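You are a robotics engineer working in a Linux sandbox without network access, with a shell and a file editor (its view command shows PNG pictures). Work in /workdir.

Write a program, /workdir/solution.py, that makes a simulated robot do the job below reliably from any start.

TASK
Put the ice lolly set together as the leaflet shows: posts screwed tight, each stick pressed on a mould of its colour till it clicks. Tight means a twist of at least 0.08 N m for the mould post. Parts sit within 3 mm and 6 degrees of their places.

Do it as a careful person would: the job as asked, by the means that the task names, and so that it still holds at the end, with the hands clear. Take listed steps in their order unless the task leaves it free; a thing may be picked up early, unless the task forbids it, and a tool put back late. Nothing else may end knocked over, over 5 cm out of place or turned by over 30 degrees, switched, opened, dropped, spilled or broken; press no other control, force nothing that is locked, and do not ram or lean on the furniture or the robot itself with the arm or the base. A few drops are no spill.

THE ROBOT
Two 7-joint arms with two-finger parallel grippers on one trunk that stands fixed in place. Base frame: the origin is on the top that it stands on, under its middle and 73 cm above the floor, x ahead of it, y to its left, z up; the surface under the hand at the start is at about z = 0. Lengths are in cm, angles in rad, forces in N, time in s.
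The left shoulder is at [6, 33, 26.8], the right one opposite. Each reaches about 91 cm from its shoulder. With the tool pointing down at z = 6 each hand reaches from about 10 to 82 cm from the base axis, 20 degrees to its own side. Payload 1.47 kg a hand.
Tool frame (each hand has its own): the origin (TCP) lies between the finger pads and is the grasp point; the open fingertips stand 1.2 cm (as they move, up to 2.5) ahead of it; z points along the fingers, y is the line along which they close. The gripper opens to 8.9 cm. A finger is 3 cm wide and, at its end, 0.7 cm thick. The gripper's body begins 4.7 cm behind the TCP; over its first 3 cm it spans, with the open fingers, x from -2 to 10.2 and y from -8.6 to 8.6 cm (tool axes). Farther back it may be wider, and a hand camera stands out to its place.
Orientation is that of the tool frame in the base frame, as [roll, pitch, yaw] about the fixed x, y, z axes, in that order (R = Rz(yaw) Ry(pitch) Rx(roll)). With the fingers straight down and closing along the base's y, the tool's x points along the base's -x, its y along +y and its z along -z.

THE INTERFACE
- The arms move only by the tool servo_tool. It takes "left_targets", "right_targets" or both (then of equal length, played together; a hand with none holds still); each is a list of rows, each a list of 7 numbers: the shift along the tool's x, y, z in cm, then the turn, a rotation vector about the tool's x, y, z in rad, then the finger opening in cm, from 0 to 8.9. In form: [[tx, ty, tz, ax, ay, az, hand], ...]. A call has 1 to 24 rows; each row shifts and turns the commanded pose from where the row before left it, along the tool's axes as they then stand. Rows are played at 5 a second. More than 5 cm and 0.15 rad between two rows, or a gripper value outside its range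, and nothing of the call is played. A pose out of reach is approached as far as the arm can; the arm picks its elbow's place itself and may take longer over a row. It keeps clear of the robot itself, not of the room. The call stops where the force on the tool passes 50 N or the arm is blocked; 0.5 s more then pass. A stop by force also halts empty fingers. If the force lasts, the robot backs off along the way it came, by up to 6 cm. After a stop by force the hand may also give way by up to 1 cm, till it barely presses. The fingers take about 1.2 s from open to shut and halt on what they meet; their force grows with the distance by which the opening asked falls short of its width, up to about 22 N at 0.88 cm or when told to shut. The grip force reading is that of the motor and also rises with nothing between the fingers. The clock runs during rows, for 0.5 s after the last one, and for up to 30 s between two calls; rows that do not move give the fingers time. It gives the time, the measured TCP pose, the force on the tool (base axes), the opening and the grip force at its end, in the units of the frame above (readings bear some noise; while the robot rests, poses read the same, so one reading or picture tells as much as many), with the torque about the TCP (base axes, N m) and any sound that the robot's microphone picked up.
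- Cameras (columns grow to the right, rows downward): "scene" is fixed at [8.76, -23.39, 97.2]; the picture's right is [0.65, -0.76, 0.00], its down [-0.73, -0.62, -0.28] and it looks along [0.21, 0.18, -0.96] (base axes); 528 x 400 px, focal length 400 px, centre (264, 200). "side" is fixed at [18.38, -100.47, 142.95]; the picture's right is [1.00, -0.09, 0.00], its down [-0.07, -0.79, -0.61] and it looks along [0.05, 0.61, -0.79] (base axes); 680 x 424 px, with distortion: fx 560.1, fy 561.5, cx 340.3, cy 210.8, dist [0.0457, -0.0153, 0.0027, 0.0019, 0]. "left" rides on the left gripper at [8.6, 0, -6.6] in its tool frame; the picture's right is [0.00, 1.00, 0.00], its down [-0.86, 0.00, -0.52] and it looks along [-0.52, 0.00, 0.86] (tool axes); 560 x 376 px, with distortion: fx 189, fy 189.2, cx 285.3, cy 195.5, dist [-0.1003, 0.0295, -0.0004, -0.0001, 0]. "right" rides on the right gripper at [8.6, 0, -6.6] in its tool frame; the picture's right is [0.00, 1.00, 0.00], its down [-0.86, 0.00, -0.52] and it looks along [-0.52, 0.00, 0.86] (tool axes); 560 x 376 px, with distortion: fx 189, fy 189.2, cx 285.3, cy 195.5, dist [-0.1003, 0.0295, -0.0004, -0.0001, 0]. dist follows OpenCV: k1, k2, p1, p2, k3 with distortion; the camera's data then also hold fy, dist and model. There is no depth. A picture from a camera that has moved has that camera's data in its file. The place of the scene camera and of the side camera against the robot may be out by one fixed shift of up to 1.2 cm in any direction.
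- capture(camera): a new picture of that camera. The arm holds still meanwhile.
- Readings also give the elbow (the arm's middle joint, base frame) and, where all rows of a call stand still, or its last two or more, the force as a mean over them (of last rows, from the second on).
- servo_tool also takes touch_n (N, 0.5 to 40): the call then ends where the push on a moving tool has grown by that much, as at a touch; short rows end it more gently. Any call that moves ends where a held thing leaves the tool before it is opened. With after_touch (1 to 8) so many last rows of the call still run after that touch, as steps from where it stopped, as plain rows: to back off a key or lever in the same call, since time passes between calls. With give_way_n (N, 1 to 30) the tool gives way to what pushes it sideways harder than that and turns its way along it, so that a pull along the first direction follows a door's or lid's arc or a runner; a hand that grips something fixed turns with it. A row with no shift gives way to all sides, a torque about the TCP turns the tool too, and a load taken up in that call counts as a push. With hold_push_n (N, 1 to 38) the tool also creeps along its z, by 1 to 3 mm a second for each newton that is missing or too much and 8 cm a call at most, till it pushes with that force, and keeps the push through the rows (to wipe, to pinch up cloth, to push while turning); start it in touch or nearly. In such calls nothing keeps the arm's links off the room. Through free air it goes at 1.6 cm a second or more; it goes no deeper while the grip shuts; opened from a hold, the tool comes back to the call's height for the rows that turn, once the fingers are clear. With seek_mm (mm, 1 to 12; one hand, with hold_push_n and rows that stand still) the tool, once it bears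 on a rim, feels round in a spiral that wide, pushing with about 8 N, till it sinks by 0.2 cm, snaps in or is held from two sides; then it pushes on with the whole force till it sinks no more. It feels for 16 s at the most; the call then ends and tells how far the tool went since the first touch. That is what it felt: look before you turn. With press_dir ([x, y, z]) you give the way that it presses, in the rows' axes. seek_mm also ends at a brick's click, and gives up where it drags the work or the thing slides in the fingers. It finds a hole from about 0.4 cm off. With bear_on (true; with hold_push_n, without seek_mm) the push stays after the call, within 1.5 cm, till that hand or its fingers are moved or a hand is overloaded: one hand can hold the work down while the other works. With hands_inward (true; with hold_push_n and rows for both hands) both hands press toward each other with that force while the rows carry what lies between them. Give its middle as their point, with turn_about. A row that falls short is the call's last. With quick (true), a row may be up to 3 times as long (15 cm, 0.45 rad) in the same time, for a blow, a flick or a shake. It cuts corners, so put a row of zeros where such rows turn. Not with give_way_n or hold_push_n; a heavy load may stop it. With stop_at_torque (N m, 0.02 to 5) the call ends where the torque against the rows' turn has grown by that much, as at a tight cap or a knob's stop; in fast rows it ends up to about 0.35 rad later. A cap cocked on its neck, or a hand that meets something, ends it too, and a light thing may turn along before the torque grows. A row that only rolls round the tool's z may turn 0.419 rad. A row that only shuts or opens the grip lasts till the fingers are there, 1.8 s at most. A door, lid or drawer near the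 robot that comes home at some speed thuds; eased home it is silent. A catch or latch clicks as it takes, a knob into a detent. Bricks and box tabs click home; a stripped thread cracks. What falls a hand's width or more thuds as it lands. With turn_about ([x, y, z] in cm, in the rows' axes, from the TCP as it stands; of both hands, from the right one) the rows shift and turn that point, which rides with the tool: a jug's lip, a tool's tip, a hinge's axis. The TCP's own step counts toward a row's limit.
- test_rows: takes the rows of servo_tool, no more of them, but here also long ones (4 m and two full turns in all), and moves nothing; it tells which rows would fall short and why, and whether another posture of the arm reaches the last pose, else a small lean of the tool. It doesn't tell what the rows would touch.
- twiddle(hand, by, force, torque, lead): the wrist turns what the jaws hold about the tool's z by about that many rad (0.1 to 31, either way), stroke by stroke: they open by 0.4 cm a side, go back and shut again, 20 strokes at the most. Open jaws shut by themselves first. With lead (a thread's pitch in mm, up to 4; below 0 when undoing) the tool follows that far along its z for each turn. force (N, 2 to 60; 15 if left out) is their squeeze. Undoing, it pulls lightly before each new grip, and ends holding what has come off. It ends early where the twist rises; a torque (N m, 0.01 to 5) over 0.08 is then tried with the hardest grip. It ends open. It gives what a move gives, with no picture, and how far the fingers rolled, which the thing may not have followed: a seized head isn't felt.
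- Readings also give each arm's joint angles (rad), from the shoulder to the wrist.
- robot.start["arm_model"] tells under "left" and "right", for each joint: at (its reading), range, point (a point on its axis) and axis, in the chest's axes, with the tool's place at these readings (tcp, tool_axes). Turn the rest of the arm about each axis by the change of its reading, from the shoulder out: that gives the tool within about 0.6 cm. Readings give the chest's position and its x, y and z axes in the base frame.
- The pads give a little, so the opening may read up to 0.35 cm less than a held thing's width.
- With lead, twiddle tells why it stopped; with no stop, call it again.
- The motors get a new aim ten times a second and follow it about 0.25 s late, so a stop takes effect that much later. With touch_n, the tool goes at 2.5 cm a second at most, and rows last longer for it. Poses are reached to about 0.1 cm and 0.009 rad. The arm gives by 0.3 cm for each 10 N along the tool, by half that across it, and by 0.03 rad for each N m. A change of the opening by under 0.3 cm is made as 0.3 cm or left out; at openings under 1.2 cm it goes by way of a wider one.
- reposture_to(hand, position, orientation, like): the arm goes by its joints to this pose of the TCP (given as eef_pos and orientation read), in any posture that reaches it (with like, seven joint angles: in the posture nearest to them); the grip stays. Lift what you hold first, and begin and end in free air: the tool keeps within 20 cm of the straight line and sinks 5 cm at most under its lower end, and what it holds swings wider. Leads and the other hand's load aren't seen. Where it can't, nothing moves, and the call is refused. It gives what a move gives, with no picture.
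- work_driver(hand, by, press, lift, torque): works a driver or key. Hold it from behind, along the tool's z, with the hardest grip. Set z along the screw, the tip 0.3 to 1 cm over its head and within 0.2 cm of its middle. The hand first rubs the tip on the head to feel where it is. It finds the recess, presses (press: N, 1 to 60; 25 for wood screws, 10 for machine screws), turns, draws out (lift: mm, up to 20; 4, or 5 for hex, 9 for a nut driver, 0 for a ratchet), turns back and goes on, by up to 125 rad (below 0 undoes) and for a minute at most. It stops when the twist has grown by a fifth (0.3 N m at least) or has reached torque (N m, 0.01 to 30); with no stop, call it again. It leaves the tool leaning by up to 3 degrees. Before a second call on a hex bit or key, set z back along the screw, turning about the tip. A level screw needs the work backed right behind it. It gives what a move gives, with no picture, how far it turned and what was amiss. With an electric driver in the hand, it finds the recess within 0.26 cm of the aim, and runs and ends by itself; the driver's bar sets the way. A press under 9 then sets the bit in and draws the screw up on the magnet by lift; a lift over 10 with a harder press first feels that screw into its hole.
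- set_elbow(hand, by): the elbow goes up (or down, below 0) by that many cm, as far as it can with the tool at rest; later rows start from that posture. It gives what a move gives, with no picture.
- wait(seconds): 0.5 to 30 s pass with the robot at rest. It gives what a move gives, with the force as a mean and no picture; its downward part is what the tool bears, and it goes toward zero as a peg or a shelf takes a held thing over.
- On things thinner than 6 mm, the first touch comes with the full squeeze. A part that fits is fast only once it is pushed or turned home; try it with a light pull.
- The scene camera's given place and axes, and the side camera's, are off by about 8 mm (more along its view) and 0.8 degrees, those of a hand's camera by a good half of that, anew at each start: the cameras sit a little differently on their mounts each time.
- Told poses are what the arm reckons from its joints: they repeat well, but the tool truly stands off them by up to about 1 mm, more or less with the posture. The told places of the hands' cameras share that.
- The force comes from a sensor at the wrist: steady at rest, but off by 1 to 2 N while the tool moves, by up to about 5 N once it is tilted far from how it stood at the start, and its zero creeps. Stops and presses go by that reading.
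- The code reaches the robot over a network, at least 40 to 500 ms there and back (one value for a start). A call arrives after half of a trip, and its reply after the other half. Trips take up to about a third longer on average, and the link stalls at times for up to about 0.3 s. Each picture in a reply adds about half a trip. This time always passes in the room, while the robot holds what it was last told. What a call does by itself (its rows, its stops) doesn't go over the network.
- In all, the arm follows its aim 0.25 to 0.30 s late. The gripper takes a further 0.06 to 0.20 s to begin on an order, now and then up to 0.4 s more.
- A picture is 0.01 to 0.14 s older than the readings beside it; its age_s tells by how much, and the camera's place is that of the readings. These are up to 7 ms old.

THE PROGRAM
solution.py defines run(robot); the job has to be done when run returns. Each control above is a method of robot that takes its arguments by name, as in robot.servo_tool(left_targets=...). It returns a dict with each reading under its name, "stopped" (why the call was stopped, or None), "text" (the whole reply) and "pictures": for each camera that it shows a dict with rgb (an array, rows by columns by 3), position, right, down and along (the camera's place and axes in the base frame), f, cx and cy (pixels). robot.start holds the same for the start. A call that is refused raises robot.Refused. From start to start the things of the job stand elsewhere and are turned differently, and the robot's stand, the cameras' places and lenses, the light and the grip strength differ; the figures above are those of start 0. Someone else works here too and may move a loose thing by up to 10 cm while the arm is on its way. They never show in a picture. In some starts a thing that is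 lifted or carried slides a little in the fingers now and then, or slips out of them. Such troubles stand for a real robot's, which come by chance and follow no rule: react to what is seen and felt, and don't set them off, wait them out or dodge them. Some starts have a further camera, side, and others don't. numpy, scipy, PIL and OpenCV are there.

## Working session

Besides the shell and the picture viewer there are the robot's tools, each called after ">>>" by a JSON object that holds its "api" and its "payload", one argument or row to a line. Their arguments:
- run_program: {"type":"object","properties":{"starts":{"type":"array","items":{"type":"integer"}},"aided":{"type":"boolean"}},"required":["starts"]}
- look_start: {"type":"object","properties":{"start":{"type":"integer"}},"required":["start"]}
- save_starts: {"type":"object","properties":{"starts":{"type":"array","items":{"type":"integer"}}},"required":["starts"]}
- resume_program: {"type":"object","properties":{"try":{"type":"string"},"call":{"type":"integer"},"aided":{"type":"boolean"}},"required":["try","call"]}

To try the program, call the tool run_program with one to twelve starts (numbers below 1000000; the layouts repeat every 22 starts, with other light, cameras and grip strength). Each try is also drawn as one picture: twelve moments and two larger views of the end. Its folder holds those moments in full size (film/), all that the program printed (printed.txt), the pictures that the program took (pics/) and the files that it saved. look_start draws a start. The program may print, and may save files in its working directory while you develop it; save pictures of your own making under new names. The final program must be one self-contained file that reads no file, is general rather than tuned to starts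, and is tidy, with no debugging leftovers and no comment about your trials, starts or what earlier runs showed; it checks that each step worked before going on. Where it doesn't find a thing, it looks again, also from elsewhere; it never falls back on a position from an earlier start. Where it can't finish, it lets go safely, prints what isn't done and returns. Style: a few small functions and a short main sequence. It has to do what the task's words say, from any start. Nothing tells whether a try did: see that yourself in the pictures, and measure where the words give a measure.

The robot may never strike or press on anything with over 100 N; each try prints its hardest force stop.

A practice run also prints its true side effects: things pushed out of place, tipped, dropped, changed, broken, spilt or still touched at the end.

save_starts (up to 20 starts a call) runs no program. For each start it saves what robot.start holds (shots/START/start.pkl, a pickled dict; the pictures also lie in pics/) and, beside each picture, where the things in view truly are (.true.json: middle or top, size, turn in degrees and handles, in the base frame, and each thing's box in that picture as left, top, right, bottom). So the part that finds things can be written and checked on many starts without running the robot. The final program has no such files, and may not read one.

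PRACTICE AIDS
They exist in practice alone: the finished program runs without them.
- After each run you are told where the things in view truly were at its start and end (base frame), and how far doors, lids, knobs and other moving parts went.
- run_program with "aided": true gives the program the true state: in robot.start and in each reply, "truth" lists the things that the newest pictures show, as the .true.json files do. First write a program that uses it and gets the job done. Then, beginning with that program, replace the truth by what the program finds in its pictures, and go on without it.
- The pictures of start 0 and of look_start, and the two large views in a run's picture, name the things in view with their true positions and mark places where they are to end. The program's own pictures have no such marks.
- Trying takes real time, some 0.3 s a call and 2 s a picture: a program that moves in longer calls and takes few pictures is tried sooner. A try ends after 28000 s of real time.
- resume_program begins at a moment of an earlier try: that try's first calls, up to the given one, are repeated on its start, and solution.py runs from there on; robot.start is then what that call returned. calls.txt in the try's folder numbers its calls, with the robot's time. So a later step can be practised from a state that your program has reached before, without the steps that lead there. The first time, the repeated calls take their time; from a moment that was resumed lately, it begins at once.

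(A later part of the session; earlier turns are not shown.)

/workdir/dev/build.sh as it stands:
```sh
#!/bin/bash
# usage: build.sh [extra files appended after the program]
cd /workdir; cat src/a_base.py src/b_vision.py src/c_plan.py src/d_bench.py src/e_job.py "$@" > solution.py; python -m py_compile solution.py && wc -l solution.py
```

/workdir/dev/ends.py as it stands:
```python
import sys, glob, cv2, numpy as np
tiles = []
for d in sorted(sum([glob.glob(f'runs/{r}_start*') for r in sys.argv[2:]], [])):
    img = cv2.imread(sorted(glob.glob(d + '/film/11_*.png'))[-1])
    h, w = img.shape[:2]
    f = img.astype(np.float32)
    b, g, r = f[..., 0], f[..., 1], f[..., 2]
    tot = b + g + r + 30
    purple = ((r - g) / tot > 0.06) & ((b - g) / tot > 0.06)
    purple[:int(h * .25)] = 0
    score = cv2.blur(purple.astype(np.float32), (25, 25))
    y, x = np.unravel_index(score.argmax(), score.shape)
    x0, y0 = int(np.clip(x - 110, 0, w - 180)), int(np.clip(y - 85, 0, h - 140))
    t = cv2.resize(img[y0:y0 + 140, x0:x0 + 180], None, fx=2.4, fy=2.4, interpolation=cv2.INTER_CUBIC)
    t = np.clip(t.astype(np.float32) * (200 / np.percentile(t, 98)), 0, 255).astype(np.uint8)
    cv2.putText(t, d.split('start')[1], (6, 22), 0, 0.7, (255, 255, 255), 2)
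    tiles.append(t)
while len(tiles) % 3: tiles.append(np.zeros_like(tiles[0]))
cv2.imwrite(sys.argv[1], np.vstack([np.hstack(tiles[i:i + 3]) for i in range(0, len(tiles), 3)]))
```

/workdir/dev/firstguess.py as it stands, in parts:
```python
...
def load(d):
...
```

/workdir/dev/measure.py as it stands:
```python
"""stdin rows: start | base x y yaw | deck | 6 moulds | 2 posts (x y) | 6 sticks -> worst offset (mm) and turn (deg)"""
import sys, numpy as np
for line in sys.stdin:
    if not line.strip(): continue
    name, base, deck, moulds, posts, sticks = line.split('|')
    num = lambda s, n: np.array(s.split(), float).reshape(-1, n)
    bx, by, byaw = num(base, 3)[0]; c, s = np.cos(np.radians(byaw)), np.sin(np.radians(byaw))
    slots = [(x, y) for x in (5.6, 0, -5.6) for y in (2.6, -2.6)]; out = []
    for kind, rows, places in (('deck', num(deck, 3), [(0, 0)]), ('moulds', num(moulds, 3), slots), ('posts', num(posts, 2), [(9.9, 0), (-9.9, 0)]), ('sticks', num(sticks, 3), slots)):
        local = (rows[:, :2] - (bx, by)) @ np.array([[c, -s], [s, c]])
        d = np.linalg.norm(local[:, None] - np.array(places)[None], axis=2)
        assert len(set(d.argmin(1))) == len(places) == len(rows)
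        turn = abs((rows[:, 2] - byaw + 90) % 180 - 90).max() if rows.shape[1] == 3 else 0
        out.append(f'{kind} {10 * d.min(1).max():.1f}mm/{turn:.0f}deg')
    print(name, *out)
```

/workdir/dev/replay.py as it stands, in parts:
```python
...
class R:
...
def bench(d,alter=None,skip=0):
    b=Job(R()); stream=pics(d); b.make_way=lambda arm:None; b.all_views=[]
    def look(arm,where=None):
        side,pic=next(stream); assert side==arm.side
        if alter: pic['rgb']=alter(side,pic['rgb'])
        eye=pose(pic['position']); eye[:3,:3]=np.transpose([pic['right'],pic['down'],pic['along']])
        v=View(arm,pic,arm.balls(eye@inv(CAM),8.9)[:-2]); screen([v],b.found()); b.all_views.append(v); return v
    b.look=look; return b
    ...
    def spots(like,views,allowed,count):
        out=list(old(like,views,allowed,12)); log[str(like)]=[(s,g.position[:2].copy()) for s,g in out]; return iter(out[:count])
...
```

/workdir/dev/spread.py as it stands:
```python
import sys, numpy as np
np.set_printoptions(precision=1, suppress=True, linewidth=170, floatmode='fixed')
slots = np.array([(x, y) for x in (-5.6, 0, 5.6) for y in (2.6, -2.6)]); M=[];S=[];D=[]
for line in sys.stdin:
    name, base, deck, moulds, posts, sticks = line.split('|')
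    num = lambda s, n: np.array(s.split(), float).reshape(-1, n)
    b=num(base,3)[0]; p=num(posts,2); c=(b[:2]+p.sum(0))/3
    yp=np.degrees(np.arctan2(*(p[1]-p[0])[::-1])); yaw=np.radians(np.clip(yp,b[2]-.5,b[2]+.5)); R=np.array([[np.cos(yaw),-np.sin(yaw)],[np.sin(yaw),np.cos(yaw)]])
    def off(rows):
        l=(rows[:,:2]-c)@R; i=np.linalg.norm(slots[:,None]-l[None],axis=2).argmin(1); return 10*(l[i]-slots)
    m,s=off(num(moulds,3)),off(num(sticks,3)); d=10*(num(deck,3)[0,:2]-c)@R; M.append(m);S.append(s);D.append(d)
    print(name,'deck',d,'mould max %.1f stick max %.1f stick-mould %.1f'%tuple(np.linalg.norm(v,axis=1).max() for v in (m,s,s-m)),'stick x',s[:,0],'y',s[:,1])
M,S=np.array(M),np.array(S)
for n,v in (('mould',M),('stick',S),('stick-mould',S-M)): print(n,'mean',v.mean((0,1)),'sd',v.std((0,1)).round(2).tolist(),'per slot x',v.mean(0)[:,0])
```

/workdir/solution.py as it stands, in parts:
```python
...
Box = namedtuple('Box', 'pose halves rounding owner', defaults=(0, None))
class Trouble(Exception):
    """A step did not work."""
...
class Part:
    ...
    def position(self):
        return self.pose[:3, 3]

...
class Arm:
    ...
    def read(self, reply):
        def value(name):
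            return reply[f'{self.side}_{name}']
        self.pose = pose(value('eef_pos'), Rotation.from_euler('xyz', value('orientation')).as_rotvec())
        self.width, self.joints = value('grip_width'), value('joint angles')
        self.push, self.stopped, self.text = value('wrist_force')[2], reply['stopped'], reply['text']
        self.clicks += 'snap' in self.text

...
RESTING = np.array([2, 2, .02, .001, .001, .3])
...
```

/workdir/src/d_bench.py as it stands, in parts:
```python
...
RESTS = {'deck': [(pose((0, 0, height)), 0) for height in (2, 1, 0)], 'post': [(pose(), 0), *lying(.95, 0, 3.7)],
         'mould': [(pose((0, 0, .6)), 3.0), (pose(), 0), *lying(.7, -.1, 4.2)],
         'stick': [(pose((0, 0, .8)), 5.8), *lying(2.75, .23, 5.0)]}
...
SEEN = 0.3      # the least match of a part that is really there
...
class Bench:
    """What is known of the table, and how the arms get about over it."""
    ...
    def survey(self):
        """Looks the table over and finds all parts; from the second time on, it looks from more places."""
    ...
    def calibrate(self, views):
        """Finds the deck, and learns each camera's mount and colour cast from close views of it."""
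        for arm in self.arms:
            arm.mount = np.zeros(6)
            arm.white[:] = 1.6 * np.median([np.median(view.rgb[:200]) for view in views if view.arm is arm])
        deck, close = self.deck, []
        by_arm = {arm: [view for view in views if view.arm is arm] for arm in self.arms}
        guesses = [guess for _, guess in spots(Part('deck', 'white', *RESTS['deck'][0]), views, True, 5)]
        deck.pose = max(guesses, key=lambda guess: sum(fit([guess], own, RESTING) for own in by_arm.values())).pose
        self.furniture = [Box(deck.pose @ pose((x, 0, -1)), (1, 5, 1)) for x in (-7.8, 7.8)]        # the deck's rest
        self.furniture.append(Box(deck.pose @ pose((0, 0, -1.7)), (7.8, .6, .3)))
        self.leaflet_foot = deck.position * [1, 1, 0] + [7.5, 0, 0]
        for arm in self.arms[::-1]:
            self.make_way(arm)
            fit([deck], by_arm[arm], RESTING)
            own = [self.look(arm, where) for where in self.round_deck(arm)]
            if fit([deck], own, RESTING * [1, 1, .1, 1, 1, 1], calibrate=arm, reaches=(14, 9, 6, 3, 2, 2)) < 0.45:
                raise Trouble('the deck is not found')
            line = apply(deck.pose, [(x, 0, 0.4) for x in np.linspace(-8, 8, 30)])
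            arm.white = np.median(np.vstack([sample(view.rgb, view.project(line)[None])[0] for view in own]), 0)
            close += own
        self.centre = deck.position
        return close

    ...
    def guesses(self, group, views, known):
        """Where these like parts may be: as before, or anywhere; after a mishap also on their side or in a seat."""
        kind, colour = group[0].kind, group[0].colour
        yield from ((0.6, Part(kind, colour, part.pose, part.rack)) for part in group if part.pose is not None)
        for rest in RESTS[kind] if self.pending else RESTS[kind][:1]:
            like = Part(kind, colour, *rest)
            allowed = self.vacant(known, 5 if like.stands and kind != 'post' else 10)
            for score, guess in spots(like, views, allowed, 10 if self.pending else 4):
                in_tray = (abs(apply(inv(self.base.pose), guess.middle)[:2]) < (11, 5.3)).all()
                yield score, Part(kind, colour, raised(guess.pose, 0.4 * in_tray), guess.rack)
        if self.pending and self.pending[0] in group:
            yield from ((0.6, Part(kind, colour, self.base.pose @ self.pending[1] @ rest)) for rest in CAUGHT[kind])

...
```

```bash
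cd /workdir; python - <<'E'
p='src/d_bench.py'; s=open(p).read()
old=s[s.index("        deck, close = self.deck, []\n"):s.index("        self.furniture = [Box(deck.pose")]
new='''        deck, close = self.deck, []
        by_arm = {arm: [view for view in views if view.arm is arm] for arm in self.arms}
        guesses = [guess for _, guess in spots(Part('deck', 'white', *RESTS['deck'][0]), views, True, 30)]
        scores = [sum(max(grade([guess], own, RESTING), 0) for own in by_arm.values()) for guess in guesses]
        if max(scores) < 4 * SEEN:      # no hand goes close to a mere guess
            raise Trouble('the deck is not found')
        deck.pose = guesses[np.argmax(scores)].pose
'''
s=s.replace(old,new)
s=s.replace("spots(like, views, allowed, 10 if self.pending else 4)","spots(like, views, allowed, 10)")
open(p,'w').write(s)
E
dev/build.sh; diff old/solution_081.py solution.py
cat > dev/replay2.py <<'E'
import sys; sys.path.insert(0,'/workdir/dev')
from replay import *
mode=sys.argv[1]
def alter_for(seed):
    rng=np.random.default_rng(seed); gain={s:rng.uniform(.55,1.35)*rng.uniform(.88,1.12,3) for s in('left','right')}; blur=rng.uniform(.3,1.0); noise=rng.uniform(2,7)
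    def alter(side,rgb): return np.clip(cv2.GaussianBlur(rgb.astype(np.float32),(0,0),blur)*gain[side]+rng.normal(0,noise,rgb.shape),0,255).astype(np.uint8)
    return alter
oldgrade,oldguesses,oldfind=S.grade,Bench.guesses,Bench.find
for n,d in enumerate(sys.argv[2:]):
    if '246' in d: continue
    rec=[];grades=[];out=[]
    def grade(parts,views,*a,**k):
        g=oldgrade(parts,views,*a,**k); grades.append((g,parts[0])); return g
    def guesses(s,*a):
        for sc,g in oldguesses(s,*a): rec.append((sc,g)); yield sc,g
    def find(s,group,views,known):
        rec.clear(); oldfind(s,group,views,known)
        tot=[(sc+[x for x,p in grades if p is g][-1],g.position[:2]) for sc,g in rec]
        true=min(max(t for t,p in tot if norm(p-q.position[:2])<.01) for q in group)
        junk=max([t for t,p in tot if all(norm(p-q.position[:2])>3.5 for q in group)])
        out.append('%s %.2f/%.2f'%(group[0].colour[0]+group[0].kind[:2],true,junk))
    S.grade,Bench.guesses,Bench.find=grade,guesses,find
    t=time.process_time()
    b=bench(d,alter_for(n) if mode=='alter' else None)
    try: b.survey()
    except Trouble as e: print(d,'TROUBLE',e); continue
    dk=[max(g,0) for g,p in grades[:60]]; dk=np.add(dk[::2],dk[1::2]); ps=np.array([p.position[:2] for g,p in grades[:60:2]]); far=norm(ps-b.deck.position[:2],axis=1)>2.5
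    P=np.array([p.position[:2] for p in b.parts]); f=f'/tmp/ref_{d[5:]}.npy'
    if mode=='plain': np.save(f,P); dev=0
    else: dev=norm(P[:,None]-np.load(f)[None],axis=2).min(1).max()
    print(d[5:],'deck %.2f/%.2f'%(dk.max(),dk[far].max()),*out,'dev %.2f'%dev,'%.0fs'%(time.process_time()-t),sep=' | ',flush=True)
E
L=$(awk '{print $1}' dev/first_all.txt); python dev/replay2.py plain $L; echo; python dev/replay2.py alter $L
```

```text
1302 solution.py
737,738c737,741
<         guesses = [guess for _, guess in spots(Part('deck', 'white', *RESTS['deck'][0]), views, True, 5)]
<         deck.pose = max(guesses, key=lambda guess: sum(fit([guess], own, RESTING) for own in by_arm.values())).pose
---
>         guesses = [guess for _, guess in spots(Part('deck', 'white', *RESTS['deck'][0]), views, True, 30)]
>         scores = [sum(max(grade([guess], own, RESTING), 0) for own in by_arm.values()) for guess in guesses]
>         if max(scores) < 4 * SEEN:      # no hand goes close to a mere guess
>             raise Trouble('the deck is not found')
>         deck.pose = guesses[np.argmax(scores)].pose
798c801
<             for score, guess in spots(like, views, allowed, 10 if self.pending else 4):
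---
>             for score, guess in spots(like, views, allowed, 10):
082_start254 | deck 3.20/0.00 | wde 2.68/1.09 | omo 1.56/-inf | ymo 2.00/-inf | pmo 1.88/-inf | ost 1.95/-inf | yst 1.32/-inf | pst 1.56/-inf | gpo 3.15/0.93 | dev 0.00 | 7s
082_start253 | deck 3.23/0.00 | wde 2.87/1.03 | omo 2.25/-inf | ymo 1.71/-inf | pmo 2.16/-inf | ost 2.06/-inf | yst 1.91/-inf | pst 1.97/-inf | gpo 3.13/1.83 | dev 0.00 | 6s
082_start252 | deck 3.55/0.00 | wde 2.85/1.02 | omo 2.69/-inf | ymo 1.86/-inf | pmo 2.27/-inf | ost 1.94/-inf | yst 1.75/-inf | pst 2.10/-inf | gpo 2.90/0.93 | dev 0.00 | 7s
082_start250 | deck 4.01/0.34 | wde 3.00/0.80 | omo 1.79/-inf | ymo 2.13/-inf | pmo 2.21/0.62 | ost 1.83/-inf | yst 1.62/-inf | pst 1.66/-inf | gpo 3.29/1.09 | dev 0.00 | 7s
082_start249 | deck 3.96/0.00 | wde 2.77/1.07 | omo 1.44/-inf | ymo 2.20/-inf | pmo 2.19/-inf | ost 2.22/-inf | yst 1.56/-inf | pst 1.92/-inf | gpo 2.57/0.89 | dev 0.00 | 7s
082_start248 | deck 3.40/0.00 | wde 2.73/1.03 | omo 2.34/-inf | ymo 2.06/-inf | pmo 2.23/-inf | ost 2.05/-inf | yst 1.31/-inf | pst 1.83/-inf | gpo 2.96/1.01 | dev 0.00 | 7s
082_start247 | deck 4.15/0.00 | wde 2.90/0.73 | omo 2.34/-inf | ymo 1.92/-inf | pmo 2.18/-inf | ost 2.11/-inf | yst 1.81/-inf | pst 1.80/-inf | gpo 2.73/0.83 | dev 0.00 | 7s
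081_start245 | deck 2.83/0.00 | wde 2.76/1.03 | omo 2.23/-inf | ymo 1.99/-inf | pmo 2.11/-inf | ost 2.05/-inf | yst 1.54/-inf | pst 2.08/-inf | gpo 3.04/0.97 | dev 0.00 | 6s
081_start244 | deck 3.37/0.00 | wde 2.92/1.17 | omo 2.30/-inf | ymo 1.53/-inf | pmo 2.49/-inf | ost 2.10/-inf | yst 1.96/-inf | pst 2.36/-inf | gpo 3.62/1.38 | dev 0.00 | 7s
081_start243 | deck 3.70/0.57 | wde 2.94/0.95 | omo 1.37/0.57 | ymo 1.92/-inf | pmo 1.96/-inf | ost 1.84/-inf | yst 1.79/0.59 | pst 1.86/-inf | gpo 3.06/1.20 | dev 0.00 | 7s
081_start242 | deck 3.56/0.00 | wde 2.85/1.10 | omo 2.11/-inf | ymo 1.61/-inf | pmo 2.07/-inf | ost 2.14/-inf | yst 1.79/-inf | pst 1.38/-inf | gpo 2.58/1.08 | dev 0.00 | 7s
081_start241 | deck 3.79/0.00 | wde 3.00/1.11 | omo 1.75/-inf | ymo 2.37/0.79 | pmo 2.39/0.85 | ost 2.09/-inf | yst 1.96/-inf | pst 2.47/-inf | gpo 3.40/1.01 | dev 0.00 | 7s
081_start240 | deck 3.44/0.56 | wde 2.44/0.70 | omo 1.42/-inf | ymo 1.50/-inf | pmo 2.11/-inf | ost 2.21/-inf | yst 1.18/0.65 | pst 1.94/-inf | gpo 2.34/1.07 | dev 0.00 | 7s
078_start237 | deck 3.71/0.00 | wde 2.68/1.06 | omo 1.75/-inf | ymo 2.34/-inf | pmo 2.64/-inf | ost 2.08/-inf | yst 1.96/0.64 | pst 1.39/-inf | gpo 2.82/1.04 | dev 0.00 | 7s
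078_start234 | deck 3.74/1.11 | wde 2.83/1.16 | omo 1.77/0.89 | ymo 1.94/-inf | pmo 2.39/-inf | ost 2.10/-inf | yst 1.77/-inf | pst 1.69/-inf | gpo 3.29/0.95 | dev 0.00 | 7s
078_start230 | deck 3.37/0.00 | wde 2.84/1.01 | omo 2.67/-inf | ymo 1.76/-inf | pmo 2.22/-inf | ost 1.95/-inf | yst 1.61/-inf | pst 1.83/-inf | gpo 2.85/0.82 | dev 0.00 | 6s
077_start251 | deck 3.25/0.00 | wde 2.75/0.70 | omo 2.23/1.04 | ymo 1.95/-inf | pmo 1.91/-inf | ost 2.24/-inf | yst 1.67/-inf | pst 1.93/-inf | gpo 3.20/0.89 | dev 0.00 | 7s
077_start239 | deck 3.12/0.00 | wde 2.43/0.66 | omo 1.83/-inf | ymo 1.73/-inf | pmo 1.75/-inf | ost 2.08/-inf | yst 1.60/0.65 | pst 1.93/-inf | gpo 3.03/1.56 | dev 0.00 | 6s
077_start238 | deck 3.77/0.00 | wde 2.95/1.10 | omo 1.99/-inf | ymo 2.14/-inf | pmo 2.32/-inf | ost 2.09/-inf | yst 1.70/-inf | pst 2.01/-inf | gpo 3.22/1.18 | dev 0.00 | 7s
077_start236 | deck 3.43/0.00 | wde 2.97/1.05 | omo 2.45/-inf | ymo 1.45/-inf | pmo 2.02/-inf | ost 1.88/-inf | yst 1.70/-inf | pst 2.20/-inf | gpo 3.18/1.47 | dev 0.00 | 7s
077_start235 | deck 3.75/0.00 | wde 3.07/0.77 | omo 1.56/-inf | ymo 2.18/0.67 | pmo 2.35/-inf | ost 2.12/-inf | yst 1.50/-inf | pst 1.81/-inf | gpo 3.02/0.87 | dev 0.00 | 7s

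082_start254 | deck 3.00/0.00 | wde 2.56/1.03 | omo 1.36/-inf | ymo 1.73/-inf | pmo 1.84/-inf | ost 1.44/-inf | yst 1.22/-inf | pst 1.40/-inf | gpo 2.50/0.68 | dev 0.29 | 7s
082_start253 | deck 2.67/0.00 | wde 2.72/0.98 | omo 1.99/-inf | ymo 1.55/-inf | pmo 2.27/-inf | ost 1.89/-inf | yst 1.82/-inf | pst 1.95/-inf | gpo 2.92/0.72 | dev 0.09 | 7s
082_start252 | deck 3.21/0.00 | wde 2.74/0.98 | omo 2.18/-inf | ymo 0.91/-inf | pmo 2.14/-inf | ost 1.82/-inf | yst 1.68/-inf | pst 1.92/-inf | gpo 2.18/0.88 | dev 0.26 | 6s
082_start250 | deck 3.62/0.30 | wde 2.79/1.30 | omo 1.80/-inf | ymo 1.86/-inf | pmo 1.97/-inf | ost 1.70/-inf | yst 1.39/-inf | pst 1.57/-inf | gpo 2.79/0.98 | dev 0.22 | 7s
082_start249 | deck 3.36/0.00 | wde 2.54/0.98 | omo 1.35/-inf | ymo 1.78/-inf | pmo 1.99/-inf | ost 1.83/-inf | yst 1.30/-inf | pst 1.72/-inf | gpo 2.16/0.82 | dev 0.15 | 7s
082_start248 | deck 3.24/0.00 | wde 2.66/1.00 | omo 1.55/-inf | ymo 1.28/-inf | pmo 1.68/-inf | ost 0.83/-inf | yst 0.56/-inf | pst 1.51/-inf | gpo 1.43/0.71 | dev 0.24 | 6s
082_start247 | deck 3.66/0.00 | wde 2.70/1.04 | omo 2.35/-inf | ymo 1.73/-inf | pmo 2.07/-inf | ost 1.93/-inf | yst 1.64/-inf | pst 1.63/-inf | gpo 2.62/1.09 | dev 0.15 | 7s
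081_start245 | deck 2.62/0.00 | wde 2.72/1.01 | omo 1.94/-inf | ymo 1.46/-inf | pmo 1.92/-inf | ost 1.82/-inf | yst 1.30/-inf | pst 2.04/-inf | gpo 2.53/0.98 | dev 0.18 | 7s
081_start244 | deck 3.39/0.00 | wde 2.90/1.17 | omo 2.11/-inf | ymo 1.42/-inf | pmo 2.30/-inf | ost 2.04/-inf | yst 1.84/-inf | pst 2.31/-inf | gpo 3.23/1.31 | dev 0.15 | 7s
081_start243 | deck 3.27/0.49 | wde 2.78/0.87 | omo 1.22/-inf | ymo 1.48/-inf | pmo 1.69/-inf | ost 1.67/-inf | yst 1.57/-inf | pst 1.54/-inf | gpo 2.32/1.09 | dev 0.12 | 7s
081_start242 | deck 2.74/0.00 | wde 2.53/0.99 | omo 1.57/-inf | ymo 1.24/-inf | pmo 1.54/-inf | ost 1.56/-inf | yst 1.30/-inf | pst 1.34/-inf | gpo 1.33/0.94 | dev 0.22 | 7s
081_start241 | deck 3.06/0.00 | wde 2.66/0.98 | omo 1.25/-inf | ymo 1.79/-inf | pmo 1.85/0.83 | ost 1.34/-inf | yst 1.52/-inf | pst 2.08/-inf | gpo 2.20/0.85 | dev 0.23 | 7s
081_start240 | deck 2.97/0.00 | wde 2.25/-inf | omo 1.13/-inf | ymo 1.28/-inf | pmo 1.24/-inf | ost 1.56/-inf | yst 0.99/-inf | pst 1.62/-inf | gpo 1.92/1.00 | dev 0.74 | 7s
078_start237 | deck 3.33/0.00 | wde 2.55/1.01 | omo 1.44/0.82 | ymo 2.07/-inf | pmo 2.50/-inf | ost 2.00/-inf | yst 1.80/-inf | pst 1.36/-inf | gpo 2.61/0.98 | dev 0.14 | 7s
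078_start234 | deck 3.28/0.98 | wde 2.68/0.74 | omo 1.37/-inf | ymo 1.24/-inf | pmo 2.00/-inf | ost 1.71/-inf | yst 1.38/-inf | pst 1.69/-inf | gpo 2.59/0.91 | dev 0.28 | 6s
078_start230 | deck 2.98/0.00 | wde 2.77/0.99 | omo 2.33/-inf | ymo 0.89/-inf | pmo 2.16/-inf | ost 1.71/-inf | yst 1.40/-inf | pst 1.74/-inf | gpo 2.27/0.84 | dev 0.24 | 6s
077_start251 | deck 2.88/0.00 | wde 2.57/-inf | omo 2.03/1.05 | ymo 1.86/-inf | pmo 1.84/-inf | ost 2.00/-inf | yst 1.52/-inf | pst 1.77/-inf | gpo 2.97/0.90 | dev 0.08 | 7s
077_start239 | deck 2.79/0.00 | wde 2.35/0.65 | omo 1.67/0.93 | ymo 1.54/-inf | pmo 1.74/-inf | ost 1.89/-inf | yst 1.52/-inf | pst 1.88/-inf | gpo 2.88/1.57 | dev 0.11 | 6s
077_start238 | deck 3.47/0.00 | wde 2.81/1.05 | omo 1.47/-inf | ymo 1.68/-inf | pmo 1.93/-inf | ost 1.47/-inf | yst 1.27/-inf | pst 1.59/-inf | gpo 2.37/0.93 | dev 0.09 | 6s
077_start236 | deck 2.86/0.00 | wde 2.74/0.98 | omo 2.00/-inf | ymo 1.22/-inf | pmo 1.73/-inf | ost 1.47/-inf | yst 1.50/-inf | pst 1.99/-inf | gpo 2.65/-inf | dev 0.27 | 6s
077_start235 | deck 2.82/0.00 | wde 2.75/1.07 | omo 1.29/-inf | ymo 1.39/-inf | pmo 1.98/-inf | ost 1.53/-inf | yst 1.20/-inf | pst 1.52/-inf | gpo 2.49/1.02 | dev 0.26 | 6s
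```

```bash
cd /workdir; dev/build.sh; md5sum solution.py; cp solution.py old/solution_083.py; rm -rf old/src_083; cp -r src old/src_083; awk 'length>120' solution.py | wc -l; grep -nE "open\(|pickle|truth|print\(" solution.py
```

```text
1302 solution.py
e7c9d7653ae501dc694a0f0a78694f70  solution.py
0
1289:        print(f'The hands are not parked, as {why}.')
1301:        print(f'Stopped, as {why}.', *(f'A {part} is not in place.' for part in job.parts if not part.placed))
```

>>> {"api": "run_program", "payload": {
  "starts": [246,255,256,257,258,259]
}}

```text
start 246: the program ran to its end; ended at 804 s after 445 calls; force stops 0; side effects: none; picture: runs/083_start246/film.png
truly, at the start (base frame, cm): mould base middle [25.9, -5.5, 1.0], turned -104.0 degrees; mould deck middle [43.0, -1.0, 2.2], turned -90.0 degrees; lolly mould middle [25.1, 16.6, 4.8], turned -84.0 degrees; lolly mould middle [30.0, 26.2, 4.8], turned -84.0 degrees; lolly mould middle [24.1, 25.6, 4.8], turned -84.0 degrees; lolly mould middle [37.0, 17.9, 4.8], turned -84.0 degrees; lolly mould middle [36.0, 26.9, 4.8], turned -84.0 degrees; lolly mould middle [31.0, 17.3, 4.8], turned -84.0 degrees; mould post middle [43.7, 21.1, 3.7], turned 54.0 degrees; mould post middle [40.8, -22.8, 3.7], turned 115.0 degrees; lolly stick middle [32.9, -25.7, 5.9], turned -90.0 degrees; lolly stick middle [27.0, -34.7, 5.9], turned -90.0 degrees; lolly stick middle [33.0, -34.7, 5.9], turned -90.0 degrees; lolly stick middle [20.9, -25.8, 5.9], turned -90.0 degrees; lolly stick middle [21.0, -34.8, 5.9], turned -90.0 degrees; lolly stick middle [26.9, -25.7, 5.9], turned -90.0 degrees
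truly, at the end (base frame, cm): mould base middle [27.1, -5.5, 1.0], turned -94.0 degrees; mould deck middle [27.1, -5.5, 7.2], turned -94.0 degrees; lolly mould middle [24.8, 0.3, 5.6], turned -94.0 degrees; lolly mould middle [30.1, -0.2, 5.6], turned -94.0 degrees; lolly mould middle [29.7, -5.8, 5.6], turned -94.0 degrees; lolly mould middle [24.5, -5.4, 5.6], turned -95.0 degrees; lolly mould middle [24.1, -10.9, 5.6], turned -95.0 degrees; lolly mould middle [29.3, -11.4, 5.6], turned -94.0 degrees; mould post middle [27.9, 4.4, 4.5], turned 31.0 degrees; mould post middle [26.4, -15.3, 4.5], turned 171.0 degrees; lolly stick middle [24.9, 0.2, 9.3], turned -94.0 degrees; lolly stick middle [30.2, -0.2, 9.3], turned -94.0 degrees; lolly stick middle [24.5, -5.4, 9.3], turned -94.0 degrees; lolly stick middle [29.7, -5.8, 9.3], turned -94.0 degrees; lolly stick middle [29.3, -11.3, 9.3], turned -94.0 degrees; lolly stick middle [24.1, -11.0, 9.3], turned -95.0 degrees

start 255: the program ran to its end; ended at 764 s after 448 calls; force stops 0; side effects: none; picture: runs/083_start255/film.png
truly, at the start (base frame, cm): mould base middle [22.7, -23.2, 1.0], turned -100.0 degrees; mould deck middle [40.8, -22.3, 2.2], turned -88.0 degrees; lolly mould middle [14.9, 0.9, 4.8], turned -70.0 degrees; lolly mould middle [17.5, 11.4, 4.8], turned -70.0 degrees; lolly mould middle [11.9, 9.4, 4.8], turned -70.0 degrees; lolly mould middle [26.2, 5.0, 4.8], turned -70.0 degrees; lolly mould middle [23.1, 13.5, 4.8], turned -70.0 degrees; lolly mould middle [20.6, 3.0, 4.8], turned -70.0 degrees; mould post middle [44.8, -1.2, 3.7], turned 82.0 degrees; mould post middle [46.4, -41.1, 3.7], turned 79.0 degrees; lolly stick middle [29.7, -41.9, 5.9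], turned -86.0 degrees; lolly stick middle [24.4, -51.3, 5.9], turned -86.0 degrees; lolly stick middle [30.4, -50.9, 5.9], turned -86.0 degrees; lolly stick middle [17.7, -42.7, 5.9], turned -86.0 degrees; lolly stick middle [18.4, -51.7, 5.9], turned -86.0 degrees; lolly stick middle [23.7, -42.3, 5.9], turned -86.0 degrees
truly, at the end (base frame, cm): mould base middle [26.9, -23.1, 1.0], turned -85.0 degrees; mould deck middle [26.8, -23.1, 7.2], turned -85.0 degrees; lolly mould middle [23.7, -17.9, 5.6], turned -85.0 degrees; lolly mould middle [29.0, -17.4, 5.6], turned -84.0 degrees; lolly mould middle [24.3, -23.5, 5.6], turned -85.0 degrees; lolly mould middle [29.4, -23.0, 5.6], turned -83.0 degrees; lolly mould middle [24.8, -29.0, 5.6], turned -85.0 degrees; lolly mould middle [30.0, -28.6, 5.6], turned -85.0 degrees; mould post middle [25.9, -13.2, 4.5], turned 88.0 degrees; mould post middle [27.8, -32.9, 4.5], turned 110.0 degrees; lolly stick middle [29.0, -17.4, 9.3], turned -85.0 degrees; lolly stick middle [23.7, -17.7, 9.3], turned -84.0 degrees; lolly stick middle [24.3, -23.5, 9.3], turned -85.0 degrees; lolly stick middle [29.4, -23.0, 9.3], turned -85.0 degrees; lolly stick middle [24.8, -29.0, 9.3], turned -85.0 degrees; lolly stick middle [30.0, -28.7, 9.3], turned -85.0 degrees

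start 256: the program ran to its end; ended at 660 s after 450 calls; force stops 0; side effects: none; picture: runs/083_start256/film.png
truly, at the start (base frame, cm): mould base middle [29.4, 0.5, 1.0], turned -92.0 degrees; mould deck middle [43.0, -1.0, 2.2], turned -90.0 degrees; lolly mould middle [19.1, 20.5, 4.8], turned -100.0 degrees; lolly mould middle [26.6, 28.3, 4.8], turned -100.0 degrees; lolly mould middle [20.7, 29.4, 4.8], turned -100.0 degrees; lolly mould middle [30.9, 18.4, 4.8], turned -100.0 degrees; lolly mould middle [32.5, 27.2, 4.8], turned -100.0 degrees; lolly mould middle [25.0, 19.5, 4.8], turned -100.0 degrees; mould post middle [47.1, 16.9, 3.7], turned 62.0 degrees; mould post middle [35.5, -15.6, 3.7], turned 101.0 degrees; lolly stick middle [33.1, -22.2, 5.9], turned -80.0 degrees; lolly stick middle [28.8, -32.1, 5.9], turned -80.0 degrees; lolly stick middle [34.7, -31.1, 5.9], turned -80.0 degrees; lolly stick middle [21.3, -24.3, 5.9], turned -80.0 degrees; lolly stick middle [22.9, -33.2, 5.9], turned -80.0 degrees; lolly stick middle [27.2, -23.3, 5.9], turned -80.0 degrees
truly, at the end (base frame, cm): mould base middle [30.2, 0.4, 1.0], turned -87.0 degrees; mould deck middle [30.2, 0.3, 7.2], turned -87.0 degrees; lolly mould middle [32.6, 6.0, 5.6], turned -87.0 degrees; lolly mould middle [27.3, 5.7, 5.6], turned -90.0 degrees; lolly mould middle [32.8, 0.4, 5.6], turned -87.0 degrees; lolly mould middle [27.6, 0.1, 5.6], turned -86.0 degrees; lolly mould middle [27.9, -5.4, 5.6], turned -87.0 degrees; lolly mould middle [33.1, -5.2, 5.6], turned -87.0 degrees; mould post middle [29.8, 10.2, 4.5], turned 69.0 degrees; mould post middle [30.7, -9.5, 4.5], turned 144.0 degrees; lolly stick middle [27.3, 5.7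, 9.3], turned -87.0 degrees; lolly stick middle [32.6, 6.1, 9.3], turned -88.0 degrees; lolly stick middle [27.6, 0.1, 9.3], turned -87.0 degrees; lolly stick middle [32.8, 0.5, 9.3], turned -88.0 degrees; lolly stick middle [33.1, -5.2, 9.3], turned -87.0 degrees; lolly stick middle [27.9, -5.5, 9.3], turned -87.0 degrees

start 257: the program ran to its end; ended at 760 s after 518 calls; force stops 0; side effects: none; picture: runs/083_start257/film.png
truly, at the start (base frame, cm): mould base middle [27.5, -11.6, 1.0], turned -83.0 degrees; mould deck middle [42.6, -10.6, 2.2], turned -93.0 degrees; lolly mould middle [14.7, 16.5, 4.8], turned -126.0 degrees; lolly mould middle [24.8, 20.2, 4.8], turned -126.0 degrees; lolly mould middle [20.0, 23.8, 4.8], turned -126.0 degrees; lolly mould middle [24.4, 9.4, 4.8], turned -126.0 degrees; lolly mould middle [29.7, 16.7, 4.8], turned -126.0 degrees; lolly mould middle [19.5, 13.0, 4.8], turned -126.0 degrees; mould post middle [36.8, 15.3, 3.7], turned 105.0 degrees; mould post middle [47.4, -25.1, 3.7], turned 108.0 degrees; lolly stick middle [32.8, -33.3, 5.9], turned -99.0 degrees; lolly stick middle [25.5, -41.3, 5.9], turned -99.0 degrees; lolly stick middle [31.4, -42.2, 5.9], turned -99.0 degrees; lolly stick middle [21.0, -31.5, 5.9], turned -99.0 degrees; lolly stick middle [19.6, -40.4, 5.9], turned -99.0 degrees; lolly stick middle [26.9, -32.4, 5.9], turned -99.0 degrees
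truly, at the end (base frame, cm): mould base middle [28.8, -12.0, 1.0], turned -76.0 degrees; mould deck middle [28.7, -12.1, 7.2], turned -76.0 degrees; lolly mould middle [30.0, -6.1, 5.6], turned -77.0 degrees; lolly mould middle [24.9, -7.4, 5.6], turned -75.0 degrees; lolly mould middle [31.2, -11.5, 5.6], turned -78.0 degrees; lolly mould middle [26.1, -12.7, 5.6], turned -77.0 degrees; lolly mould middle [27.4, -18.3, 5.6], turned -77.0 degrees; lolly mould middle [32.5, -17.0, 5.6], turned -75.0 degrees; mould post middle [26.4, -2.4, 4.5], turned 97.0 degrees; mould post middle [31.1, -21.7, 4.5], turned 115.0 degrees; lolly stick middle [24.8, -7.3, 9.3], turned -77.0 degrees; lolly stick middle [30.0, -6.2, 9.3], turned -78.0 degrees; lolly stick middle [26.1, -12.9, 9.3], turned -77.0 degrees; lolly stick middle [31.2, -11.6, 9.3], turned -77.0 degrees; lolly stick middle [32.5, -16.9, 9.3], turned -77.0 degrees; lolly stick middle [27.4, -18.2, 9.3], turned -77.0 degrees

start 258: the program ran to its end; ended at 734 s after 465 calls; force stops 0; side effects: none; picture: runs/083_start258/film.png
truly, at the start (base frame, cm): mould base middle [21.8, -10.2, 1.0], turned -82.0 degrees; mould deck middle [38.3, -9.5, 2.2], turned -94.0 degrees; lolly mould middle [13.7, 11.6, 4.8], turned -87.0 degrees; lolly mould middle [19.2, 20.9, 4.8], turned -87.0 degrees; lolly mould middle [13.2, 20.5, 4.8], turned -87.0 degrees; lolly mould middle [25.7, 12.2, 4.8], turned -87.0 degrees; lolly mould middle [25.2, 21.2, 4.8], turned -87.0 degrees; lolly mould middle [19.7, 11.9, 4.8], turned -87.0 degrees; mould post middle [46.4, 8.7, 3.7], turned 109.0 degrees; mould post middle [43.3, -32.5, 3.7], turned 94.0 degrees; lolly stick middle [30.3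, -29.1, 5.9], turned -77.0 degrees; lolly stick middle [26.4, -39.2, 5.9], turned -77.0 degrees; lolly stick middle [32.3, -37.8, 5.9], turned -77.0 degrees; lolly stick middle [18.6, -31.7, 5.9], turned -77.0 degrees; lolly stick middle [20.5, -40.5, 5.9], turned -77.0 degrees; lolly stick middle [24.4, -30.4, 5.9], turned -77.0 degrees
truly, at the end (base frame, cm): mould base middle [24.5, -10.2, 1.0], turned -79.0 degrees; mould deck middle [24.5, -10.1, 7.2], turned -79.0 degrees; lolly mould middle [20.9, -5.1, 5.6], turned -79.0 degrees; lolly mould middle [25.9, -4.1, 5.6], turned -79.0 degrees; lolly mould middle [27.1, -9.7, 5.6], turned -80.0 degrees; lolly mould middle [22.0, -10.7, 5.6], turned -79.0 degrees; lolly mould middle [28.1, -15.1, 5.6], turned -78.0 degrees; lolly mould middle [23.0, -16.1, 5.6], turned -79.0 degrees; mould post middle [22.6, -0.5, 4.5], turned 136.0 degrees; mould post middle [26.3, -19.9, 4.5], turned 105.0 degrees; lolly stick middle [20.9, -5.1, 9.3], turned -79.0 degrees; lolly stick middle [25.9, -4.0, 9.3], turned -79.0 degrees; lolly stick middle [21.9, -10.5, 9.3], turned -79.0 degrees; lolly stick middle [27.1, -9.6, 9.3], turned -80.0 degrees; lolly stick middle [28.1, -15.1, 9.3], turned -79.0 degrees; lolly stick middle [23.0, -16.2, 9.3], turned -79.0 degrees

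start 259: the program ran to its end; ended at 841 s after 486 calls; force stops 0; side effects: none; picture: runs/083_start259/film.png
truly, at the start (base frame, cm): mould base middle [24.6, 2.4, 1.0], turned -124.0 degrees; mould deck middle [43.8, 0.1, 2.2], turned -85.0 degrees; lolly mould middle [15.3, 24.3, 4.8], turned -105.0 degrees; lolly mould middle [23.4, 31.4, 4.8], turned -105.0 degrees; lolly mould middle [17.6, 32.9, 4.8], turned -105.0 degrees; lolly mould middle [26.8, 21.1, 4.8], turned -105.0 degrees; lolly mould middle [29.2, 29.8, 4.8], turned -105.0 degrees; lolly mould middle [21.0, 22.7, 4.8], turned -105.0 degrees; mould post middle [39.5, 20.1, 3.7], turned 106.0 degrees; mould post middle [42.9, -20.7, 3.7], turned 77.0 degrees; lolly stick middle [30.0, -25.8, 5.9], turned -97.0 degrees; lolly stick middle [22.9, -34.0, 5.9], turned -97.0 degrees; lolly stick middle [28.9, -34.7, 5.9], turned -97.0 degrees; lolly stick middle [18.1, -24.3, 5.9], turned -97.0 degrees; lolly stick middle [17.0, -33.2, 5.9], turned -97.0 degrees; lolly stick middle [24.1, -25.0, 5.9], turned -97.0 degrees
truly, at the end (base frame, cm): mould base middle [26.1, 2.1, 1.0], turned -120.0 degrees; mould deck middle [26.1, 2.0, 7.2], turned -121.0 degrees; lolly mould middle [26.7, 8.1, 5.6], turned -121.0 degrees; lolly mould middle [31.3, 5.4, 5.6], turned -119.0 degrees; lolly mould middle [28.3, 0.6, 5.6], turned -121.0 degrees; lolly mould middle [23.8, 3.3, 5.6], turned -122.0 degrees; lolly mould middle [21.0, -1.5, 5.6], turned -120.0 degrees; lolly mould middle [25.5, -4.2, 5.6], turned -121.0 degrees; mould post middle [31.1, 10.6, 4.5], turned 112.0 degrees; mould post middle [21.1, -6.5, 4.5], turned 129.0 degrees; lolly stick middle [31.3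, 5.5, 9.3], turned -121.0 degrees; lolly stick middle [26.7, 8.1, 9.3], turned 60.0 degrees; lolly stick middle [28.3, 0.7, 9.3], turned -120.0 degrees; lolly stick middle [23.8, 3.4, 9.3], turned 59.0 degrees; lolly stick middle [25.5, -4.1, 9.3], turned -122.0 degrees; lolly stick middle [21.0, -1.5, 9.3], turned -121.0 degrees
```

```bash
cd /workdir; cat > dev/ends4.txt <<'E'
246|27.1 -5.5 -94|27.1 -5.5 -94|24.8 0.3 -94 30.1 -0.2 -94 29.7 -5.8 -94 24.5 -5.4 -95 24.1 -10.9 -95 29.3 -11.4 -94|27.9 4.4 26.4 -15.3|24.9 0.2 -94 30.2 -0.2 -94 24.5 -5.4 -94 29.7 -5.8 -94 29.3 -11.3 -94 24.1 -11.0 -95
255|26.9 -23.1 -85|26.8 -23.1 -85|23.7 -17.9 -85 29.0 -17.4 -84 24.3 -23.5 -85 29.4 -23.0 -83 24.8 -29.0 -85 30.0 -28.6 -85|25.9 -13.2 27.8 -32.9|29.0 -17.4 -85 23.7 -17.7 -84 24.3 -23.5 -85 29.4 -23.0 -85 24.8 -29.0 -85 30.0 -28.7 -85
256|30.2 0.4 -87|30.2 0.3 -87|32.6 6.0 -87 27.3 5.7 -90 32.8 0.4 -87 27.6 0.1 -86 27.9 -5.4 -87 33.1 -5.2 -87|29.8 10.2 30.7 -9.5|27.3 5.7 -87 32.6 6.1 -88 27.6 0.1 -87 32.8 0.5 -88 33.1 -5.2 -87 27.9 -5.5 -87
257|28.8 -12.0 -76|28.7 -12.1 -76|30.0 -6.1 -77 24.9 -7.4 -75 31.2 -11.5 -78 26.1 -12.7 -77 27.4 -18.3 -77 32.5 -17.0 -75|26.4 -2.4 31.1 -21.7|24.8 -7.3 -77 30.0 -6.2 -78 26.1 -12.9 -77 31.2 -11.6 -77 32.5 -16.9 -77 27.4 -18.2 -77
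258|24.5 -10.2 -79|24.5 -10.1 -79|20.9 -5.1 -79 25.9 -4.1 -79 27.1 -9.7 -80 22.0 -10.7 -79 28.1 -15.1 -78 23.0 -16.1 -79|22.6 -0.5 26.3 -19.9|20.9 -5.1 -79 25.9 -4.0 -79 21.9 -10.5 -79 27.1 -9.6 -80 28.1 -15.1 -79 23.0 -16.2 -79
259|26.1 2.1 -120|26.1 2.0 -121|26.7 8.1 -121 31.3 5.4 -119 28.3 0.6 -121 23.8 3.3 -122 21.0 -1.5 -120 25.5 -4.2 -121|31.1 10.6 21.1 -6.5|31.3 5.5 -121 26.7 8.1 60 28.3 0.7 -120 23.8 3.4 59 25.5 -4.1 -122 21.0 -1.5 -121
E
python dev/measure.py < dev/ends4.txt; python dev/spread.py < dev/ends4.txt; for d in runs/083_*; do echo $d waits $(grep -c ' wait' $d/calls.txt) seeks/pics $(grep -c capture $d/calls.txt) printed: $(cat $d/printed.txt); done; python dev/ends.py dev/ends_083.png 083
```

```text
246 deck 0.0mm/0deg moulds 1.3mm/1deg posts 1.1mm/0deg sticks 1.6mm/1deg
255 deck 1.0mm/0deg moulds 1.9mm/2deg posts 1.4mm/0deg sticks 2.5mm/1deg
256 deck 1.0mm/0deg moulds 1.6mm/3deg posts 1.5mm/0deg sticks 1.7mm/1deg
257 deck 1.4mm/0deg moulds 3.3mm/2deg posts 1.3mm/0deg sticks 3.2mm/2deg
258 deck 1.0mm/0deg moulds 1.4mm/1deg posts 0.9mm/0deg sticks 2.2mm/1deg
259 deck 1.0mm/1deg moulds 2.9mm/2deg posts 0.9mm/0deg sticks 2.1mm/2deg
246 deck [ 0.4 -0.3] mould max 1.7 stick max 1.5 stick-mould 1.4 stick x [1.2 1.2 1.4 1.3 0.5 1.5] y [ 0.6 -0.6 -0.2 -0.3  0.0 -0.0]
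255 deck [ 0.3 -0.7] mould max 2.1 stick max 3.1 stick-mould 2.0 stick x [ 1.6 -0.5  1.8  1.9  3.1  1.1] y [ 0.7 -0.4 -0.7  0.0 -0.2 -0.3]
256 deck [ 0.7 -0.4] mould max 1.6 stick max 1.6 stick-mould 1.0 stick x [-0.2  1.4 -0.2  1.5  0.9  1.5] y [ 0.3 -0.9 -0.3 -0.4  0.1  0.0]
257 deck [ 0.5 -0.8] mould max 2.7 stick max 2.9 stick-mould 2.0 stick x [2.2 0.6 1.5 2.1 0.1 0.7] y [-0.2 -1.3 -1.3 -2.0 -1.2 -1.9]
258 deck [-0.9  0.5] mould max 1.3 stick max 2.2 stick-mould 2.2 stick x [-2.2 -0.8 -1.0 -1.9 -1.1  0.2] y [-0.3  0.5  1.0  0.2  0.5  0.4]
259 deck [0.6 0.3] mould max 2.3 stick max 1.6 stick-mould 1.0 stick x [0.1 0.9 0.7 0.1 0.3 0.5] y [ 1.6  0.7 -0.1 -0.6 -0.0 -0.0]
mould mean [ 0.9 -0.1] sd [0.82, 0.79] per slot x [0.8 0.9 1.0 1.0 0.9 0.6]
stick mean [ 0.7 -0.2] sd [1.12, 0.73] per slot x [0.5 0.5 0.7 0.8 0.6 0.9]
stick-mould mean [-0.2 -0.0] sd [0.9, 0.36] per slot x [-0.3 -0.4 -0.3 -0.2 -0.3  0.3]
runs/083_start246 waits 6 seeks/pics 65 printed:
runs/083_start255 waits 6 seeks/pics 64 printed:
runs/083_start256 waits 6 seeks/pics 62 printed:
runs/083_start257 waits 6 seeks/pics 76 printed:
runs/083_start258 waits 6 seeks/pics 64 printed:
runs/083_start259 waits 6 seeks/pics 77 printed:
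```

View /workdir/dev/ends_083.png

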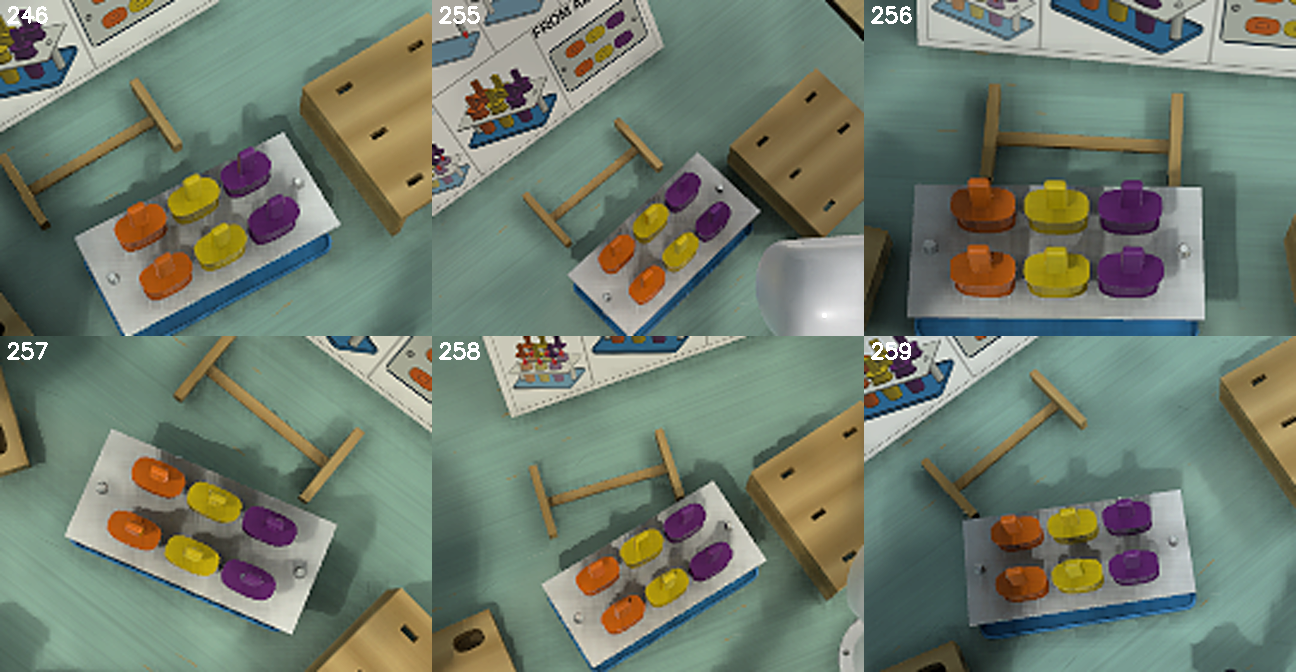

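```bash
cd /workdir; cat dev/play.txt; cat dev/ends2.txt | cut -c1-40; tail -75 runs/083_start257/calls.txt | awk '{printf "%s:%s ",$1,$4} END{print ""}'; ls runs/083_start257/pics/*.png | tail -24 | xargs -n1 basename | tr '\n' ' '; python - <<'E'
import cv2,numpy as np,glob
fs=sorted(glob.glob('/workdir/runs/083_start257/pics/*.png'))[-4:]
ims=[cv2.imread(f) for f in fs]
m=np.vstack([np.hstack(ims[:2]),np.hstack(ims[2:])]); cv2.imwrite('/workdir/v/last257.png',cv2.resize(m,None,fx=1.5,fy=1.5,interpolation=cv2.INTER_CUBIC))
E
```

```text
@patch(Job,'straighten')
def _(old,s):
    s.withdraw();s.crooked(1)
    stick=min([p for p in s.parts if p.kind=='stick' and p.colour=='yellow'],key=lambda p:p.position[0])
    arm,seat=s.take(stick,[stick.pose]);a=arm.pose
    def show():
        tr=arm.robot.capture(camera=arm.side)['truth'];mid=arm.pose[:3,3]
        m,k,b,d=[min([t for t in tr if t['name']==n],key=lambda t:norm(mid[:2]-t['centre'][:2])) for n in('lolly mould','lolly stick','mould base','mould deck')]
        R=upright((0,0,0),np.radians(b['yaw']))[:2,:2]
        return np.r_[(np.array(m['centre'])-b['centre'])[:2]@R,(np.array(k['centre'])-b['centre'])[:2]@R,(np.array(d['centre'])-b['centre'])[:2]@R,m['tilt'],m['yaw']-b['yaw']]
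    for way in((1,0),(-1,0),(0,1),(0,-1),(.7,.7),(-.7,-.7)):
        v=s.base.pose[:3,:2]@way;a=pose(.7*v)@a;arm.play([a]*3);out=[]
        for k in range(6):
            a=pose(.137*v)@a;arm.play([a]*2);out.append(show())
        log('PLAY',way,np.mean(out,0))
    s.let_go(arm)
240|25.2 2.5 -112|25.3 2.5 -112|24.9 8.6
241|26.3 -12.0 -96|26.4 -12.0 -95|29.5 -
242|29.2 -0.9 -87|29.3 -0.9 -86|31.5 4.7
243|30.7 -0.7 -80|30.7 -0.7 -80|27.1 4.3
244|24.9 -0.8 -89|24.8 -0.9 -89|27.3 4.7
245|25.3 -10.2 -82|25.3 -10.3 -82|27.0 -
444:test_rows 445:servo_tool 446:capture 447:servo_tool 448:servo_tool 449:servo_tool 450:servo_tool 451:servo_tool 452:servo_tool 453:servo_tool 454:servo_tool 455:servo_tool 456:servo_tool 457:servo_tool 458:servo_tool 459:capture 460:test_rows 461:test_rows 462:servo_tool 463:capture 464:servo_tool 465:servo_tool 466:servo_tool 467:servo_tool 468:servo_tool 469:servo_tool 470:servo_tool 471:servo_tool 472:servo_tool 473:servo_tool 474:capture 475:test_rows 476:test_rows 477:servo_tool 478:capture 479:servo_tool 480:servo_tool 481:servo_tool 482:servo_tool 483:servo_tool 484:servo_tool 485:servo_tool 486:servo_tool 487:servo_tool 488:capture 489:test_rows 490:test_rows 491:servo_tool 492:capture 493:servo_tool 494:servo_tool 495:servo_tool 496:servo_tool 497:servo_tool 498:servo_tool 499:servo_tool 500:servo_tool 501:servo_tool 502:servo_tool 503:capture 504:servo_tool 505:capture 506:servo_tool 507:capture 508:servo_tool 509:capture 510:servo_tool 511:capture 512:wait 513:servo_tool 514:servo_tool 515:servo_tool 516:servo_tool 517:reposture_to 518:wait 
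427_right.png 433_right.png 441_right.png 448_right.png 455_right.png 463_right.png 470_right.png 472_right.png 484_right.png 486_right.png 488_right.png 490_right.png 494_right.png 508_right.png 512_right.png 523_right.png 527_right.png 537_right.png 542_right.png 553_right.png 555_right.png 557_right.png 559_right.png 561_right.png 
```

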